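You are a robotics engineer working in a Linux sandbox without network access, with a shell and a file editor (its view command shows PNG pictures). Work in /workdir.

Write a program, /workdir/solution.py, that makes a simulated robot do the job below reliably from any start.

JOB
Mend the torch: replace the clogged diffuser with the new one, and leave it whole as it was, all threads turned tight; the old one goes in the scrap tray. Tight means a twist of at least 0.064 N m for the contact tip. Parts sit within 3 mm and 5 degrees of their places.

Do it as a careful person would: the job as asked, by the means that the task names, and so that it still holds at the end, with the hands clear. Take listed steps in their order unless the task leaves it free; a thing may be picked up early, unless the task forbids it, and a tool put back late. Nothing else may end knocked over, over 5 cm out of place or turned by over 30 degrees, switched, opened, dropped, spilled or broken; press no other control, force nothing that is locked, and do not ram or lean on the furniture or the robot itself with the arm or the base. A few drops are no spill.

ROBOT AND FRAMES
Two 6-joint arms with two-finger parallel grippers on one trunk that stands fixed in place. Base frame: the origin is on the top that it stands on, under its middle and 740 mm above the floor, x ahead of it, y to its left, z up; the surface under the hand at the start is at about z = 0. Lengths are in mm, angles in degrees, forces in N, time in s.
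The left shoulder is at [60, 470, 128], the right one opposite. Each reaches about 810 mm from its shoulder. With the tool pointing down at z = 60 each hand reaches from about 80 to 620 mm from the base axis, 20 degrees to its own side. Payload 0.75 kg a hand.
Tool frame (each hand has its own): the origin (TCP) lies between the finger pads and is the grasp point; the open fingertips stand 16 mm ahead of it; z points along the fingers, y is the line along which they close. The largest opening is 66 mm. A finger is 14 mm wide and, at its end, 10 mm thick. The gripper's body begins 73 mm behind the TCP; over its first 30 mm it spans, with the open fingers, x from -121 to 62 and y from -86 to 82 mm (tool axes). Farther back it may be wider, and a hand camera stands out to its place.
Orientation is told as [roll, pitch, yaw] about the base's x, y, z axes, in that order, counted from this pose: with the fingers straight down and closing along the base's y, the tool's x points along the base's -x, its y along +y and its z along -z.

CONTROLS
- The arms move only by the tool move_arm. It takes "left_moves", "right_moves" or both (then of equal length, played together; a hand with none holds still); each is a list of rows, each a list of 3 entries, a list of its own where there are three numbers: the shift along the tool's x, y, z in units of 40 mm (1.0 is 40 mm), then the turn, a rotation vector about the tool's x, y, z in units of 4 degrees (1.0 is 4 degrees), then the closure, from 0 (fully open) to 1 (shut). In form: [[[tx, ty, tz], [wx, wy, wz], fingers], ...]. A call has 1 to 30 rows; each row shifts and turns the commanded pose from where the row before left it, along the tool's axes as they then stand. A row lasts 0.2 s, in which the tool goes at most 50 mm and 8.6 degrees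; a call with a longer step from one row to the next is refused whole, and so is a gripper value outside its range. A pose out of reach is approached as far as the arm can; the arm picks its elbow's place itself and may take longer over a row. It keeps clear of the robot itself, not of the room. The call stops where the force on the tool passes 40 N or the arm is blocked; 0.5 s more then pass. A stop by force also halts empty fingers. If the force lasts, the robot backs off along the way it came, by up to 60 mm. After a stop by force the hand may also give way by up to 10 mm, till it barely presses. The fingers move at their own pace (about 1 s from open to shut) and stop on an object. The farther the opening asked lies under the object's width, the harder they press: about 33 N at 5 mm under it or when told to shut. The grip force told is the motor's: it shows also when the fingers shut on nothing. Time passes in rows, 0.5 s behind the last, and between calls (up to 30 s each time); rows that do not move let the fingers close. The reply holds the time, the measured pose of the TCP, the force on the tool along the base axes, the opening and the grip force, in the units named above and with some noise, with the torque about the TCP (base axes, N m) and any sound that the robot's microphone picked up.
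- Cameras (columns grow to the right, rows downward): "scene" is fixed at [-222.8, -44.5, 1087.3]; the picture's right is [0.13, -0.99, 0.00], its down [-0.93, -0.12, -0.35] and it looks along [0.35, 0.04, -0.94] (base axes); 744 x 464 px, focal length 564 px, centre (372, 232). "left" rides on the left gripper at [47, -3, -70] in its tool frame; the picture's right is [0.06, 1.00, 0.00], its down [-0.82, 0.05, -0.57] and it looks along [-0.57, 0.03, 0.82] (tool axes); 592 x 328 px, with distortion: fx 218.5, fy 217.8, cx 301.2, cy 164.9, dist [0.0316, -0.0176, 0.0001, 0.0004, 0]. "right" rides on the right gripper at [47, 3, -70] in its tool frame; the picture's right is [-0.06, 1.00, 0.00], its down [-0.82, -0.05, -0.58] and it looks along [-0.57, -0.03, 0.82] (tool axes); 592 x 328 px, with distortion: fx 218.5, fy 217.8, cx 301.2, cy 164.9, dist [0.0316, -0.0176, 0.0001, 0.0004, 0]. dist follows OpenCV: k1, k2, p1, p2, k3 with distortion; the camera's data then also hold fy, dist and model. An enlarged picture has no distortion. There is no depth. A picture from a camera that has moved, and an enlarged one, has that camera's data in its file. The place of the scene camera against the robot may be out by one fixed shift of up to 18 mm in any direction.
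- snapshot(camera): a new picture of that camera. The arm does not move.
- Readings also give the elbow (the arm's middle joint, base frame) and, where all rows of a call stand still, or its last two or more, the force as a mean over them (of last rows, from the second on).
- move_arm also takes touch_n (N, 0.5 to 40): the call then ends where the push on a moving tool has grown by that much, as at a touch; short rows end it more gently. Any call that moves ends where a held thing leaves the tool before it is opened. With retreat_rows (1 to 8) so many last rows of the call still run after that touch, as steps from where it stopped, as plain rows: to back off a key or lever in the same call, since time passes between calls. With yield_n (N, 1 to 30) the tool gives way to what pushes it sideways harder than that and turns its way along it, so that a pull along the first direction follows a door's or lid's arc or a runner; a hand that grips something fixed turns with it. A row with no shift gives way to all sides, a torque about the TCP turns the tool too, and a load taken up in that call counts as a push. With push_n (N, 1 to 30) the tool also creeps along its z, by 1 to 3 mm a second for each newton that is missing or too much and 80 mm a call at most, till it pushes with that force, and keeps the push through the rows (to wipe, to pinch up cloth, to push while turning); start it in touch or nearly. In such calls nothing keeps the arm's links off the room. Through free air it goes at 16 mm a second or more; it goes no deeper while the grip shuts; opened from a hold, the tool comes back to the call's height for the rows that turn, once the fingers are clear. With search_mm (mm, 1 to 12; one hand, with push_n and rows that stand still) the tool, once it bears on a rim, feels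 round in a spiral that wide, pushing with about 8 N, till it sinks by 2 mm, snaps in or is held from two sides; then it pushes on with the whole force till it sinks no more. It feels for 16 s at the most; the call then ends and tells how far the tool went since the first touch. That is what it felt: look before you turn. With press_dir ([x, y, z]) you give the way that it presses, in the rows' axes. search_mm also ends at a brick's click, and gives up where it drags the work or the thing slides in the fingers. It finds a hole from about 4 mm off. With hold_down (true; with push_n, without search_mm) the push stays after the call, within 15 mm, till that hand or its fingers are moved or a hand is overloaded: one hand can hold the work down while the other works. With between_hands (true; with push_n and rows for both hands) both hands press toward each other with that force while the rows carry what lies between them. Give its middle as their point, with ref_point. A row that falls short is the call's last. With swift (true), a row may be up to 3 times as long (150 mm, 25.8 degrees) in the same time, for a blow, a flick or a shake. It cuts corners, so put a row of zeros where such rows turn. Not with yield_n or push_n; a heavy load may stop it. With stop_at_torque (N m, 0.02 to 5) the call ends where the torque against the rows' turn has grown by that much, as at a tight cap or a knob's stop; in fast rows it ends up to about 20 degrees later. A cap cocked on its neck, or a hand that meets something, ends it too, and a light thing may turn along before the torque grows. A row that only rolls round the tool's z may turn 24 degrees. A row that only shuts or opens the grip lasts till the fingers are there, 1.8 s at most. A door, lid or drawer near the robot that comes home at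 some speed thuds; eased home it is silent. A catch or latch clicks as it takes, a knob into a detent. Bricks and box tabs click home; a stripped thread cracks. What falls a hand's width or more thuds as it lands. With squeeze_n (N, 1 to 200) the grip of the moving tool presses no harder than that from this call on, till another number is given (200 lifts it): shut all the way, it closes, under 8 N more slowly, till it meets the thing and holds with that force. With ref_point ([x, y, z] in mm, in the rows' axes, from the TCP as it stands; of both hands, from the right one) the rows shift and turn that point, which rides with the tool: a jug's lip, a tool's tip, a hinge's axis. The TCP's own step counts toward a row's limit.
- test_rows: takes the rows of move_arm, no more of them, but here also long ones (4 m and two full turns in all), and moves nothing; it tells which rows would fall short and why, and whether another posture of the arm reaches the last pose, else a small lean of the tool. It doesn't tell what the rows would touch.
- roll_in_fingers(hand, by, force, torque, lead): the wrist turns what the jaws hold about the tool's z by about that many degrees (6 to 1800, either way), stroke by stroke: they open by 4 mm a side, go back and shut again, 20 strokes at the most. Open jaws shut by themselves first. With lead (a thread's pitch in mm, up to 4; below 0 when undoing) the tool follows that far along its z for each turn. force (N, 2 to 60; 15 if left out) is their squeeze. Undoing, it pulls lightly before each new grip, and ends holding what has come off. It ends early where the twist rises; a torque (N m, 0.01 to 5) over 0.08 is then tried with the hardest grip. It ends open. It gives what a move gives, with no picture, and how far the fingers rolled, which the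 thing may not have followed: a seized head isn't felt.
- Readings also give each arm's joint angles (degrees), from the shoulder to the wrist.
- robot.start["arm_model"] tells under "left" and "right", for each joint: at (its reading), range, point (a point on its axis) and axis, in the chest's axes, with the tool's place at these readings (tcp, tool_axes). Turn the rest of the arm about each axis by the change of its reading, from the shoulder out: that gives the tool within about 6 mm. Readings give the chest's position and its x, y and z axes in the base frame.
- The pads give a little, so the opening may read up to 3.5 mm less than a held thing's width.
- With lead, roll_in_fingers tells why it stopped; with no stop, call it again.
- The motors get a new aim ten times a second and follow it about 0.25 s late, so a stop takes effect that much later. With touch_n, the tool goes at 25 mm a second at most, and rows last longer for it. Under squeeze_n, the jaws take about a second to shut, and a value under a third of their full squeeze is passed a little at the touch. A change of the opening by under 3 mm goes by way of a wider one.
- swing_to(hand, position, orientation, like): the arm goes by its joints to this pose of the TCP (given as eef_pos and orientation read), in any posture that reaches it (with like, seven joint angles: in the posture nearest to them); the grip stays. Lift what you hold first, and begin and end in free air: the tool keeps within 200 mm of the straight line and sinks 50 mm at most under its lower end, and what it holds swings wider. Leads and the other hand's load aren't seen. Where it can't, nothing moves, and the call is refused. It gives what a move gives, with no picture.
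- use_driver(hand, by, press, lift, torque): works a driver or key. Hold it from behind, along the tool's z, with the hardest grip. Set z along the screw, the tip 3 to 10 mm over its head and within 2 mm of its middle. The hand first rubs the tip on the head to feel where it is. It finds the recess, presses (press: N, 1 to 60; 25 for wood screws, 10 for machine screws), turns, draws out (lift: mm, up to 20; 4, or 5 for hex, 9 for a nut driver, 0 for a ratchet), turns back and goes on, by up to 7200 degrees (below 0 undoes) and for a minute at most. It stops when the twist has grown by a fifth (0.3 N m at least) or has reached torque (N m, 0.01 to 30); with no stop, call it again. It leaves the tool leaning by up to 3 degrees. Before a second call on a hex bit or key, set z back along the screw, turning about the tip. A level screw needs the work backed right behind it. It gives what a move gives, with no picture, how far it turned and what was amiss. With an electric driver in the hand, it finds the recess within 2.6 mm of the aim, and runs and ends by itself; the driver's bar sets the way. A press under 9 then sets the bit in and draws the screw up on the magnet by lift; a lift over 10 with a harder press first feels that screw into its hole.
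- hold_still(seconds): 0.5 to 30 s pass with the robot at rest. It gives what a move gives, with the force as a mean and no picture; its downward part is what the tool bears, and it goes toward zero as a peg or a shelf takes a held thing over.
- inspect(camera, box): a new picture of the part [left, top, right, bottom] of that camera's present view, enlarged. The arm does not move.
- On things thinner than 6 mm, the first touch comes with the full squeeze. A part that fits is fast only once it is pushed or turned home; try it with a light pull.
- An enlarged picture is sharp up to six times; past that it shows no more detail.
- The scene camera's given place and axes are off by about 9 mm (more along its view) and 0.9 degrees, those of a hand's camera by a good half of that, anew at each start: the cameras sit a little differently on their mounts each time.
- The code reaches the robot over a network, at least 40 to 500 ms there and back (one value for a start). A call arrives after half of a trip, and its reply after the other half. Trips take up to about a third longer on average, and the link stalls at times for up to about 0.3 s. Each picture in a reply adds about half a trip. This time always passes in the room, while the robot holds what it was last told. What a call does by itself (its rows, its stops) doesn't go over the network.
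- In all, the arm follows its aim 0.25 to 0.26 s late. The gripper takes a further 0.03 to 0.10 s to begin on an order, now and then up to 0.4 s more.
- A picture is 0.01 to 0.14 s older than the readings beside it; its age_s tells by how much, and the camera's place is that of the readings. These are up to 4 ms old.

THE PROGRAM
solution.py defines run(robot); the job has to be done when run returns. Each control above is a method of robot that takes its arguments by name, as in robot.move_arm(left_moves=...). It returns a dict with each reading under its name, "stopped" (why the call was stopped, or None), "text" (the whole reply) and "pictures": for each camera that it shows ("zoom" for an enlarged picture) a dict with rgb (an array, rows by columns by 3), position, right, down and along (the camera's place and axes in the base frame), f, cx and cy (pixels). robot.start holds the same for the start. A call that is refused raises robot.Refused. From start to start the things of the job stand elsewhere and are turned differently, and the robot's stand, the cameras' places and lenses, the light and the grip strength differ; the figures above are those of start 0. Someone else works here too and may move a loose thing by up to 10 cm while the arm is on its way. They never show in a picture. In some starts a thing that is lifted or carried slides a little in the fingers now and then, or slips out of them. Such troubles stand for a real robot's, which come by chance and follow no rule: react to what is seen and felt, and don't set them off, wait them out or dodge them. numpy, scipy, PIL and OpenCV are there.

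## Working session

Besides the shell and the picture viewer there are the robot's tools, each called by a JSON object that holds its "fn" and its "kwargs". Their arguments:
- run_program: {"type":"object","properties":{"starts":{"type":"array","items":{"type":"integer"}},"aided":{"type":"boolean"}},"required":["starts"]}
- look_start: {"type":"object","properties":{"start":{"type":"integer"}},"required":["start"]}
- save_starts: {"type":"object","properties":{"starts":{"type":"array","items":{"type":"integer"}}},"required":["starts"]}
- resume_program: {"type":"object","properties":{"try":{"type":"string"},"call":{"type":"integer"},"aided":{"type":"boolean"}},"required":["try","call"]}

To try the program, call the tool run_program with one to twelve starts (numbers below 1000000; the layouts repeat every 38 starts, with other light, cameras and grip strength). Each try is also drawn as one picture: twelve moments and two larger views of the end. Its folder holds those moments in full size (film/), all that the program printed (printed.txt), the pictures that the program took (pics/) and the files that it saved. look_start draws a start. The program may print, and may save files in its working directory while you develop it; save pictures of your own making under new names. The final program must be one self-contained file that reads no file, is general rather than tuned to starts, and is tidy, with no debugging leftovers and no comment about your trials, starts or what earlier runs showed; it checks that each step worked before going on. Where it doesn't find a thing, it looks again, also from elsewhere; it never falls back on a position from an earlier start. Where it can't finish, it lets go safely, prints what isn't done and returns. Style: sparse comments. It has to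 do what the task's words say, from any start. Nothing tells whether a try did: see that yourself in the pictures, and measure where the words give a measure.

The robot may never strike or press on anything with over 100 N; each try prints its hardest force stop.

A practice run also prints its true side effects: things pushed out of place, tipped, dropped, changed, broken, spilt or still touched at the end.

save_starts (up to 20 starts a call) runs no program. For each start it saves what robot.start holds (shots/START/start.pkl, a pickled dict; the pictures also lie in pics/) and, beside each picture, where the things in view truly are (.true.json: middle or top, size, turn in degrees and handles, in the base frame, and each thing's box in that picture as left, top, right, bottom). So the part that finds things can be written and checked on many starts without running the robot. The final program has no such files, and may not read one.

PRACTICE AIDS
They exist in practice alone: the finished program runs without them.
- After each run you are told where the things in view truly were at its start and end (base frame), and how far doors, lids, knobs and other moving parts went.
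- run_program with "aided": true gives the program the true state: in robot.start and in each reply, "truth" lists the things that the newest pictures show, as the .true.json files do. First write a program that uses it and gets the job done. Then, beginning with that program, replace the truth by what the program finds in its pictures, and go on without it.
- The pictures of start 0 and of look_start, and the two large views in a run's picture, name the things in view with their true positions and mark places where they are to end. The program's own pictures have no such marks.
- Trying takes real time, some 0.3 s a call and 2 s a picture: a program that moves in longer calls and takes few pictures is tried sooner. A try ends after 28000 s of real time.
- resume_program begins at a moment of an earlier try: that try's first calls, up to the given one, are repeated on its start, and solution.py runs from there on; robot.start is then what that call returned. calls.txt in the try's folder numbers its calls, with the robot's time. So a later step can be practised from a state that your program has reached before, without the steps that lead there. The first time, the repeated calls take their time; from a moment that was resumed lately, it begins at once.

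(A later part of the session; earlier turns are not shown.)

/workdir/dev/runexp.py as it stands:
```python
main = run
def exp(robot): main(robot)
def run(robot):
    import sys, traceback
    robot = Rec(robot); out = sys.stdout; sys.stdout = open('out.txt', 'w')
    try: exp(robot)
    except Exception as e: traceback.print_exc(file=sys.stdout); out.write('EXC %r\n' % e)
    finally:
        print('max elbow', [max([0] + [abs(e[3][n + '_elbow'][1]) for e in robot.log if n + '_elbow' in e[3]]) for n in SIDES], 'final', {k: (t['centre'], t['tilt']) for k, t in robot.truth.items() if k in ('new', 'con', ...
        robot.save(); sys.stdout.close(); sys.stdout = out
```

```bash
cd /workdir; ls src dev; wc -l src/*; cat dev/build.sh
```

```text
dev:
ba.py
brief.sh
build.sh
cal2.pkl
cal2.py
calib.py
close16.pkl
dbg.py
ds.py
e0.py
e1.py
e2.py
e3.py
e4.py
e5.py
e6.py
e7.py
e8.py
ed.py
eng.py
err1.py
fing.pkl
fing.py
fing2.py
geo.py
k.py
kin.py
last.py
layouts.pkl
lib0.py
log.py
offline.py
out.sh
raw.py
runexp.py
show.py
sol.py
sol027.py
st.pkl
sv.py
t1.py
t10.py
t11.py
t12.py
t13.py
t14.py
t15.py
t2.py
t3.py
t4.py
t5.py
t6.py
t7.py
t8.py
t9.py
tr.sh
util.py
v.sh
v1.py

src:
a_geometry.py
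b_vision.py
c_models.py
d_hand.py
e_room.py
f_search.py
g_bench.py
h_plan.py
i_job.py
  145 src/a_geometry.py
  221 src/b_vision.py
  120 src/c_models.py
  301 src/d_hand.py
  166 src/e_room.py
   97 src/f_search.py
  201 src/g_bench.py
  103 src/h_plan.py
  400 src/i_job.py
 1754 total
#!/bin/bash
cd /workdir
if [ -n "$1" ]; then cat src/*.py dev/dbg.py dev/runexp.py "$1" > solution.py; else cat src/*.py > solution.py; fi
if [ -n "$2" ]; then echo "REPLAY = ('$(basename $(ls -d runs/$2* | head -1))', $3)" >> solution.py; fi
cat src/*.py dev/dbg.py > dev/sol.py
python3 -m py_compile solution.py
```

```bash
cd /workdir; cat src/a_geometry.py src/b_vision.py src/c_models.py
```

```text
"""Replace the clogged gas diffuser of a welding torch with two arms."""
import math
import re
from collections import namedtuple
from itertools import chain, product

import cv2
import numpy as np
from scipy.ndimage import gaussian_filter1d
from scipy.sparse.csgraph import dijkstra
from scipy.spatial.transform import Rotation

X, Y, Z = np.eye(3)
DEG = math.pi / 180
DOWN = np.diag([-1.0, 1.0, -1.0])
inv = np.linalg.inv
norm = np.linalg.norm


class Failed(Exception):
    pass


class OutOfReach(Failed):
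    pass


class Lost(Failed):
    """A part is not where it was thought to be, in the fingers or on the table."""

    def __init__(self, part, hand):
        super().__init__(f"the {part.name} was lost")
        self.part, self.hand, self.near = part, hand, hand.pose()[:3, 3]


# ---------------------------------------------------------------- geometry

def unit(v):
    return v / np.maximum(norm(v, axis=-1, keepdims=True), 1e-12)


def turn(vector):
    return cv2.Rodrigues(np.array(vector, float))[0]


def rotvec(R):
    return Rotation.from_matrix(R).as_rotvec()


def frame(R=np.eye(3), p=(0, 0, 0)):
    T = np.eye(4)
    T[:3, :3], T[:3, 3] = R, p
    return T


def twist(d):
    return frame(turn(d[3:]), d[:3])


def untwist(T):
    return np.r_[T[:3, 3], rotvec(T[:3, :3])]


def apply(T, P):
    return np.asarray(P, float) @ T[:3, :3].T + T[:3, 3]


def shifted(T, d):
    return frame(T[:3, :3], T[:3, 3] + d)


def backed(T, distance):
    return shifted(T, -distance * T[:3, 2])


def between(A, B, t):
    return frame(A[:3, :3] @ turn(t * rotvec(A[:3, :3].T @ B[:3, :3])), A[:3, 3] + t * (B[:3, 3] - A[:3, 3]))


def angle_between(A, B):
    return math.acos(min(max(((A[:3, :3] * B[:3, :3]).sum() - 1) / 2, -1), 1))


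def gap(A, B):
    """How far a hand travels between two poses, with its turn counted at the gripper's rim."""
    return math.dist(A[:3, 3], B[:3, 3]) + 120 * angle_between(A, B)


def onto(a, b):
    """The least rotation that takes direction a to direction b."""
    c = np.cross(a, b)
    return turn(unit(c) * math.atan2(norm(c), np.dot(a, b)))


def pointing_down(p, yaw, lean=0.0):
    return frame(turn(yaw * Z) @ turn(-lean * Y) @ DOWN, p)


def heading(T):
    return math.atan2(-T[0, 1], T[1, 1])


def wrap(a):
    return (a + math.pi) % (2 * math.pi) - math.pi


def spread(mm, degrees):
    return np.r_[np.broadcast_to(mm, 3), np.broadcast_to(degrees, 3) * DEG]


# ---------------------------------------------------------------- arm kinematics

SIDES = {"left": -1, "right": 1}
UPPER_ARM, CRANK, FOREARM, WRIST = math.hypot(59.55, 300), math.atan2(59.55, 300), 300.0, 199.7
LOWEST = np.array([-170, -98, 14, -80, 12, -172]) * DEG
HIGHEST = np.array([170, 68, 165, 80, 125, 172]) * DEG


def shoulder(side):
    return np.array([60.0, -470.0 * side, 128.0])


def elbow(side, q):
    out, up = UPPER_ARM * math.sin(q[1] + CRANK), UPPER_ARM * math.cos(q[1] + CRANK)
    return shoulder(side) + [out * math.cos(q[0]), out * side * math.sin(q[0]), up]


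def forward(side, q):
    fore = turn(side * q[0] * Z) @ turn((q[1] + q[2]) * Y)
    R = fore @ turn(side * q[3] * Z) @ turn(q[4] * Y) @ turn(side * q[5] * Z)
    return frame(R, elbow(side, q) + FOREARM * fore[:, 2] + WRIST * R[:, 2])


def inverse(side, T):
    w = T[:3, 3] - WRIST * T[:3, 2] - shoulder(side)
    span = np.clip(norm(w), 50, UPPER_ARM + FOREARM - 1e-3)
    slope = math.atan2(math.hypot(w[0], w[1]), w[2])
    upper = slope - math.acos((UPPER_ARM ** 2 + span ** 2 - FOREARM ** 2) / (2 * UPPER_ARM * span))
    fore = slope + math.acos((FOREARM ** 2 + span ** 2 - UPPER_ARM ** 2) / (2 * FOREARM * span))
    waist = math.atan2(w[1], w[0])
    M = (turn(waist * Z) @ turn(fore * Y)).T @ T[:3, :3]
    return np.array([side * waist, upper - CRANK, fore - upper + CRANK, side * math.atan2(M[1, 2], M[0, 2]),
                     math.acos(np.clip(M[2, 2], -1, 1)), side * math.atan2(M[2, 1], -M[2, 0])])


# ---------------------------------------------------------------- fitting shapes to pictures

class View:
    """A picture without distortion; T is the camera's pose as the robot tells it."""

    def __init__(self, pic):
        rgb, self.f = np.ascontiguousarray(pic["rgb"]), float(pic["f"])
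        self.c = np.array([pic["cx"], pic["cy"]], float) - 0.5
        self.size = np.array(rgb.shape[1::-1])
        if pic.get("dist") is not None:
            K = np.array([[self.f, 0, self.c[0]], [0, pic.get("fy", self.f), self.c[1]], [0, 0, 1]])
            square = K.copy()
            square[1, 1] = self.f
            maps = cv2.initUndistortRectifyMap(K, np.asarray(pic["dist"], float), None, square, rgb.shape[1::-1], cv2.CV_32FC1)
            rgb = cv2.remap(rgb, *maps, cv2.INTER_CUBIC, borderMode=cv2.BORDER_REPLICATE)
        self.img = rgb.astype(np.float32)
        axes = np.column_stack([pic["right"], pic["down"], pic["along"]])
        self.T = frame(Rotation.from_matrix(axes).as_matrix(), pic["position"])
        self.covered = np.zeros(rgb.shape[:2], np.uint8)
        self.maps, self.reading = {}, None

    def pixels(self, Pc):
        return self.c + self.f * Pc[..., :2] / np.maximum(Pc[..., 2:], 1.0)

    def ray(self, uv):
        return unit(np.r_[(np.asarray(uv) - self.c) / self.f, 1])

    def point_at(self, uv, height):
        ray = self.T[:3, :3] @ self.ray(uv)
        return self.T[:3, 3] + ray * (height - self.T[2, 3]) / min(ray[2], -0.05)

    def project(self, P):
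        return self.pixels(apply(inv(self.T), P))

    def colour(self, name):
        r, g, b = (self.img + 1).transpose(2, 0, 1)
        low, high = self.img.min(2), self.img.max(2)
        mask = {"green": lambda: (g > 1.14 * r) & (g > 1.08 * b) & (g > 30),
                "white": lambda: (low > 105) & (low > 0.72 * high) & (g < 1.1 * r),
                "red": lambda: (r > 1.8 * g) & (r > 110) & (g < 1.7 * b),
                "blue": lambda: (b > 1.35 * g) & (b > 2 * r) & (b > 100),
                "wood": lambda: (r > 1.07 * g) & (r < 1.45 * g) & (g > 1.2 * b) & (g < 1.75 * b) & (r > 120),
                "copper": lambda: (r > 1.4 * g) & (g > 1.35 * b) & (r > 80),
                "brown": lambda: (r > g) & (g > b) & (high < 90),
                "black": lambda: high < 45}[name]()
        return mask & (self.covered == 0)

    def shows(self, uv, margin=2):
        inside = ((uv > margin) & (uv < self.size - 1 - margin)).all(-1)
        i = np.clip(np.rint(uv), 0, self.size - 1).astype(int)
        return inside & (self.covered[i[..., 1], i[..., 0]] == 0)

    def sample(self, uv):
        uv = uv.astype(np.float32)
        return cv2.remap(self.img, uv[..., 0], uv[..., 1], cv2.INTER_LINEAR, borderMode=cv2.BORDER_REPLICATE)

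    def cover(self, Pc, margin=3):
        hull = cv2.convexHull(np.clip(self.pixels(Pc), -20000, 20000).astype(np.int32))
        cv2.fillConvexPoly(self.covered, hull, 1)
        cv2.polylines(self.covered, [hull], True, 1, 2 * margin)

    def edge_maps(self, step):
        """For 12 directions, how clearly an edge of that direction shows at each pixel, shrunk by step."""
        if step not in self.maps:
            small = cv2.resize(np.sqrt(self.img + 4), None, fx=1 / step, fy=1 / step, interpolation=cv2.INTER_AREA)
            small = cv2.GaussianBlur(small, (0, 0), 0.7)
            gx, gy = cv2.Sobel(small, -1, 1, 0) / 8, cv2.Sobel(small, -1, 0, 1) / 8
            xx, xy, yy = (gx * gx).sum(2), (gx * gy).sum(2), (gy * gy).sum(2)
            covered = cv2.resize(self.covered, small.shape[1::-1], interpolation=cv2.INTER_NEAREST) > 0
            self.maps[step] = []
            for a in np.arange(12) * math.pi / 12:
                c, s = math.cos(a), math.sin(a)
                across = np.sqrt(np.maximum(c * c * xx + 2 * c * s * xy + s * s * yy, 0))
                along = np.sqrt(np.maximum(xx + yy - across ** 2, 0))
                m = cv2.GaussianBlur(np.maximum(across - 1.5 * along, 0) / (across + 0.35), (0, 0), 0.8)
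                m[covered] = 0.15
                self.maps[step].append(m)
        return self.maps[step]


def ring(centre, axis, r, n):
    u = unit(np.cross(axis, Y if abs(axis[1]) < 0.9 else X))
    t = (np.arange(n)[:, None] + 0.5) * 2 * math.pi / n
    out = np.cos(t) * u + np.sin(t) * np.cross(axis, u)
    return np.asarray(centre) + r * out, np.cross(axis, out)


class Shape:
    """Edges to look for, and the round solids that may hide them."""

    def __init__(self):
        self.edges, self.solids = [], []

    def line(self, a, b, n):
        a, b = np.array(a, float), np.array(b, float)
        t = (np.arange(n)[:, None] + 1) / (n + 1)
        self.edges.append((a + t * (b - a), np.tile(unit(b - a), (n, 1))))

    def rectangle(self, x0, x1, y0, y1, z, counts):
        corners = [(x0, y0, z), (x1, y0, z), (x1, y1, z), (x0, y1, z)]
        for a, b, n in zip(corners, corners[1:] + corners[:1], counts * 2):
            self.line(a, b, n)

    def circle(self, centre, r, n, axis=Z):
        self.edges.append(ring(centre, axis, r, n))

    def cone(self, s0, s1, r0, r1, n=0, origin=(0, 0, 0), axis=Z):
        self.solids.append((np.array(origin, float) + s0 * axis, axis, s1 - s0, r0, r1, n))

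    def outline(self, eye):
        edges = list(self.edges)
        for o, a, length, r0, r1, n in self.solids:
            h = (eye - o) @ a
            out = eye - o - h * a
            c = (r0 + (r1 - r0) * h / length) / max(norm(out), 1e-6)
            if n and abs(c) < 0.8:
                t = (np.arange(n)[:, None] + 1) / (n + 1)
                for sign in (1, -1):
                    w = c * unit(out) + sign * math.sqrt(1 - c * c) * np.cross(a, unit(out))
                    along = length * a + (r1 - r0) * w
                    edges.append((o + r0 * w + t * along, np.tile(sign * unit(along), (n, 1))))
        return np.vstack([e[0] for e in edges]), np.vstack([e[1] for e in edges])

    def hides(self, P, eye):
        D = eye - P
        hidden = np.zeros(len(P), bool)
        for o, a, length, r0, r1, _ in self.solids:
            h, dh = (P - o) @ a, D @ a
            dh = np.where(np.abs(dh) < 1e-6, 1e-6, dh)
            ta, tb = (0.2 - h) / dh, (length - 0.2 - h) / dh
            lo, hi = np.maximum(np.minimum(ta, tb), 0), np.minimum(np.maximum(ta, tb), 1)
            p, d = P - o - h[:, None] * a, D - dh[:, None] * a
            k = (r1 - r0) / length
            r, dr = r0 - 0.2 + k * h, k * dh
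            A, B, C = (d * d).sum(1) - dr * dr, (p * d).sum(1) - r * dr, (p * p).sum(1) - r * r
            for t in (lo, hi, np.clip(-B / np.where(np.abs(A) < 1e-9, 1e-9, A), lo, hi)):
                hidden |= (hi > lo) & (A * t * t + 2 * B * t + C < 0)
        return hidden

    def hull(self):
        return np.vstack([ring(o + s * a, a, r, 16)[0] for o, a, length, r0, r1, _ in self.solids
                          for s, r in ((0, r0), (length, r1))])

    def project(self, view, T):
        """The edge points that face the camera: index, place in the camera's frame, pixel and normal."""
        eye = inv(T)[:3, 3]
        P, D = self.outline(eye)
        Pc = apply(T, P)
        index = np.flatnonzero(~self.hides(P, eye) & (Pc[:, 2] > 10))
        Pc = Pc[index]
        uv = view.pixels(Pc)
        tangent = unit(view.pixels(Pc + 0.1 * D[index] @ T[:3, :3].T) - uv)
        return index, Pc, uv, tangent[:, ::-1] * [1, -1]


def edges_across(view, uv, normal, reach):
    """Offsets and strengths of the colour edges that cross each normal."""
    d = np.arange(-reach - 2, reach + 3, dtype=float)
    tangent = normal[:, ::-1] * [1, -1]
    base = uv[:, None] + d[None, :, None] * normal[:, None]
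    strips = [np.sqrt(view.sample(base + k * tangent[:, None]) + 4) for k in (-2, -1, 0, 1, 2)]
    g = norm(gaussian_filter1d(sum(strips) / 5, 0.7, axis=1, order=1), axis=2)
    sideways = norm(strips[4] + strips[3] - strips[1] - strips[0], axis=2)[:, 2:-2] / 6
    before, here, after = g[:, 1:-3], g[:, 2:-2], g[:, 3:-1]
    fine = 0.5 * (before - after) / np.minimum(before - 2 * here + after, -1e-6)
    real = (here > before) & (here >= after) & (here > 0.12) & (sideways < 0.6 * here)
    return d[2:-2] + np.clip(fine, -0.5, 0.5), np.where(real, here / (here + 0.6), 0)


class Fit:
    """A shape's pose T in a camera's frame, drawn to the picture's edges and held near a guess."""

    def __init__(self, view, shape, T, doubt, widths=(6, 4, 2.5, 1.5, 1, 0.8), guess=None):
        guess = T if guess is None else guess
        prior = np.diag(1 / doubt ** 2) if doubt.ndim == 1 else inv(doubt)
        self.T, self.match, self.count = T, 0.0, 0
        for w in widths:
            index, Pc, uv, n = shape.project(view, self.T)
            seen = view.shows(uv)
            if seen.sum() < 12:
                self.match = 0.0
                return
            index, Pc, uv, n = index[seen], Pc[seen], uv[seen], n[seen]
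            offset, strength = edges_across(view, uv, n, int(3 * w + 2))
            slope = np.c_[n, -(n * Pc[:, :2]).sum(1) / Pc[:, 2]] * (view.f / Pc[:, 2:]) @ self.T[:3, :3]
            J = np.c_[slope, np.cross(apply(inv(self.T), Pc), slope)]
            strayed, step, rows = untwist(inv(guess) @ self.T), np.zeros(6), np.arange(len(uv))
            for _ in range(5):
                score = strength * np.exp(-0.5 * ((offset - (J @ step)[:, None]) / w) ** 2)
                best = score.argmax(1)
                target, top = offset[rows, best], score[rows, best]
                weight = top * top / (score.sum(1) + 0.1) / (w * w)
                self.information = J.T @ (J * weight[:, None])
                step = np.linalg.solve(self.information + prior, J.T @ (weight * target) - prior @ strayed)
            self.T = self.T @ twist(step)
            self.match, self.count = float((top > 0.1).mean()), len(uv)
        self.index, self.found, self.normal, self.weight = index, uv + target[:, None] * n, n, weight


def slide(view, shape, poses, reach, step, keep=3):
    """Try each pose at every shift in the picture; gives the best few as (score, pose)."""
    maps, r = view.edge_maps(step), int(math.ceil(reach / step))
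    padded = [np.pad(m, 2 * r + 1, constant_values=0.15) for m in maps]
    results = []
    for T in poses:
        _, _, uv, n = shape.project(view, T)
        at = np.rint((uv + 0.5) / step - 0.5).astype(int) + r + 1
        near = ((at >= 0) & (at + 2 * r < padded[0].shape[::-1])).all(1)
        if near.sum() < 12:
            continue
        bins = np.rint(np.arctan2(n[:, 1], n[:, 0]) * 12 / math.pi).astype(int) % 12
        votes = np.zeros((2 * r + 1, 2 * r + 1), np.float32)
        for (x, y), k in zip(at[near], bins[near]):
            votes += padded[k][y:y + 2 * r + 1, x:x + 2 * r + 1]
        y, x = np.unravel_index(votes.argmax(), votes.shape)
        centre = uv[near].mean(0)
        swing = onto(view.ray(centre), view.ray(centre + step * np.array([x - r, y - r])))
        results.append(((votes[y, x] + 0.15 * (~near).sum()) / len(uv), frame(swing) @ T))
    return sorted(results, key=lambda e: -e[0])[:keep]


# ---------------------------------------------------------------- the things, in mm

POST_TOP, PITCH, THREAD = 166.7, 1.0, 4.0
# Heights of a part's foot on the torch: at its seat, and at the mouth where it comes free.
# Heights over its foot of the grasp from above and of a slanting one; the fingers' opening round it.
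Part = namedtuple("Part", "name length width seat mouth grip slant_grip opening")
NOZZLE = Part("nozzle", 76.0, 26.0, 125.0, 199.0, 36.0, 45.0, 46.0)
TIP = Part("contact tip", 40.0, 12.0, 159.0, POST_TOP, 29.0, 18.0, 24.0)
OLD = Part("clogged diffuser", 22.0, 18.0, 145.0, POST_TOP, 21.0, 13.0, 38.0)
NEW = OLD._replace(name="new diffuser")
TRAY, BLOCK, LEAFLET = np.array([[130.0, 100, 30], [60, 40, 16], [420, 193, 265]])
KNEE, HANDLE = 98.3 * Z, turn(24.1 * DEG * Y) @ X


def part_shape(part, foot=0.0, shape=None):
    s, o = shape or Shape(), foot * Z
    top = o + part.length * Z
    if part is NOZZLE:
        s.cone(0, 60, 13, 13, 16, o)
        s.cone(60, 76, 13, 10.35, 5, o)
        circles = [(o, 13, 30), (o + 60 * Z, 13, 16), (top, 10.35, 32), (top, 8.45, 32)]
    elif part is TIP:
        s.cone(0, 8, 2.8, 2.8, 4, o)
        s.cone(8, 22.2, 6, 6, 0, o)
        s.cone(22.2, 30, 6, 6, 5, o)
        s.cone(30, 40, 6, 3.7, 6, o)
        circles = [(top, 3.7, 24)]
    else:
        s.cone(0.5, 21.5, 9, 9, 10, o)
        circles = [(o + 0.5 * Z, 9, 30), (top - 0.5 * Z, 9, 24), (top, 8.55, 24), (top, 6.1, 16), (top - Z, 5.1, 20)]
    for circle in circles:
        s.circle(*circle)
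    return s


def loose_shape(part):
    """In the fingers or on the table, the tip's hexagon has its flats toward y."""
    s = part_shape(part)
    if part is TIP:
        corners = 7 * np.array([[math.cos(a), math.sin(a), 0] for a in np.arange(7) * 60 * DEG])
        for a, b in zip(corners, corners[1:]):
            s.line(a + 8 * Z, b + 8 * Z, 6)
            s.line(a + 22.2 * Z, b + 22.2 * Z, 6)
            s.line(a + 8 * Z, a + 22.2 * Z, 6)
    return s


def upright(place):
    return place[2, 2] > 0.7


def middle(part, place):
    return apply(place, part.length / 2 * Z)


def resting(part, p, toward=None):
    """A part's place with its middle over the point p of the ground: standing, or lying with its foot toward that bearing."""
    if toward is None:
        return frame(p=p)
    return frame(turn((toward - 90 * DEG) * Z) @ turn(90 * DEG * X), p + part.width / 2 * Z) @ frame(p=-part.length / 2 * Z)


def foot_bearing(place):
    return None if upright(place) else math.atan2(-place[1, 2], -place[0, 2])


def torch_shape(fitted):
    """The torch on its plate: the origin is under the post and x runs toward the handle.

    fitted gives each part's height over its seat; without it, all over the collar is left out."""
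    s = Shape()
    s.rectangle(-29, 148.3, -43.8, 43.8, 8, (30, 15))
    s.rectangle(9.85, 80, 24.7, 41.1, 8.3, (16, 5))
    for x in (-14.9, 134.7):
        for y in (-31.9, 31.9):
            s.circle((x, y, 9), 7.7, 14)
            s.cone(9, 14, 5.5, 5.5, 0, (x, y, 0))
    for start, end, r, n in ((8, 42, 8.9, 6), (42, 58, 15, 0), (58, 84, 18.6, 8), (84, 112, 24.7, 8), (112, 147, 18.6, 8)):
        s.cone(start, end, r, r, n, KNEE, HANDLE)
    for along in (84, 112):
        s.circle(KNEE + along * HANDLE, 24.7, 30, HANDLE)
    s.cone(8, 50, 20, 20, 0, (90, 0, 0))
    s.cone(92, 117.3, 9, 9)
    s.cone(117.3, 125, 12.85, 12.85, 3)
    s.circle(117.3 * Z, 12.85, 30)
    if fitted is None:
        s.cone(125, 220, 13, 13)
        return s
    if NOZZLE in fitted:
        return part_shape(NOZZLE, NOZZLE.seat + fitted[NOZZLE], s)
    s.cone(125, 143.5, 9.65, 9.65, 8)
    s.circle(125 * Z, 9.65, 24)
    if OLD in fitted or NEW in fitted:
        part_shape(NEW, NEW.seat + fitted.get(NEW, 0), s)
    else:
        s.circle(145 * Z, 8.4, 24)
        s.cone(145, POST_TOP, 4.63, 4.63, 8)
    if TIP in fitted:
        return part_shape(TIP, TIP.seat + fitted[TIP], s)
    s.circle(POST_TOP * Z, 4.63, 24)
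    s.circle(POST_TOP * Z, 3.3, 20)
    return s


def finger_lines(opening, sign):
    """A finger's outline as the hand's camera sees it: near edge, end and far edge, in the tool's frame."""
    corners = np.array([[13.6, 14.7, -14.9], [7.5, 1.6, 15.1], [7.5, 0, 15.1], [-2.3, 0, 15.1], [-16.9, 4.05, -24.9]])
    return (corners + [0, opening / 2, 0]) * [1, sign, 1]


def fingers_shape(opening):
    s = Shape()
    for sign in (1, -1):
        a, b, c, d, e = finger_lines(opening, sign)
        s.line(b, a, 14)
        s.line(c, d, 6)
        s.line(d, e, 14)
    return s
```

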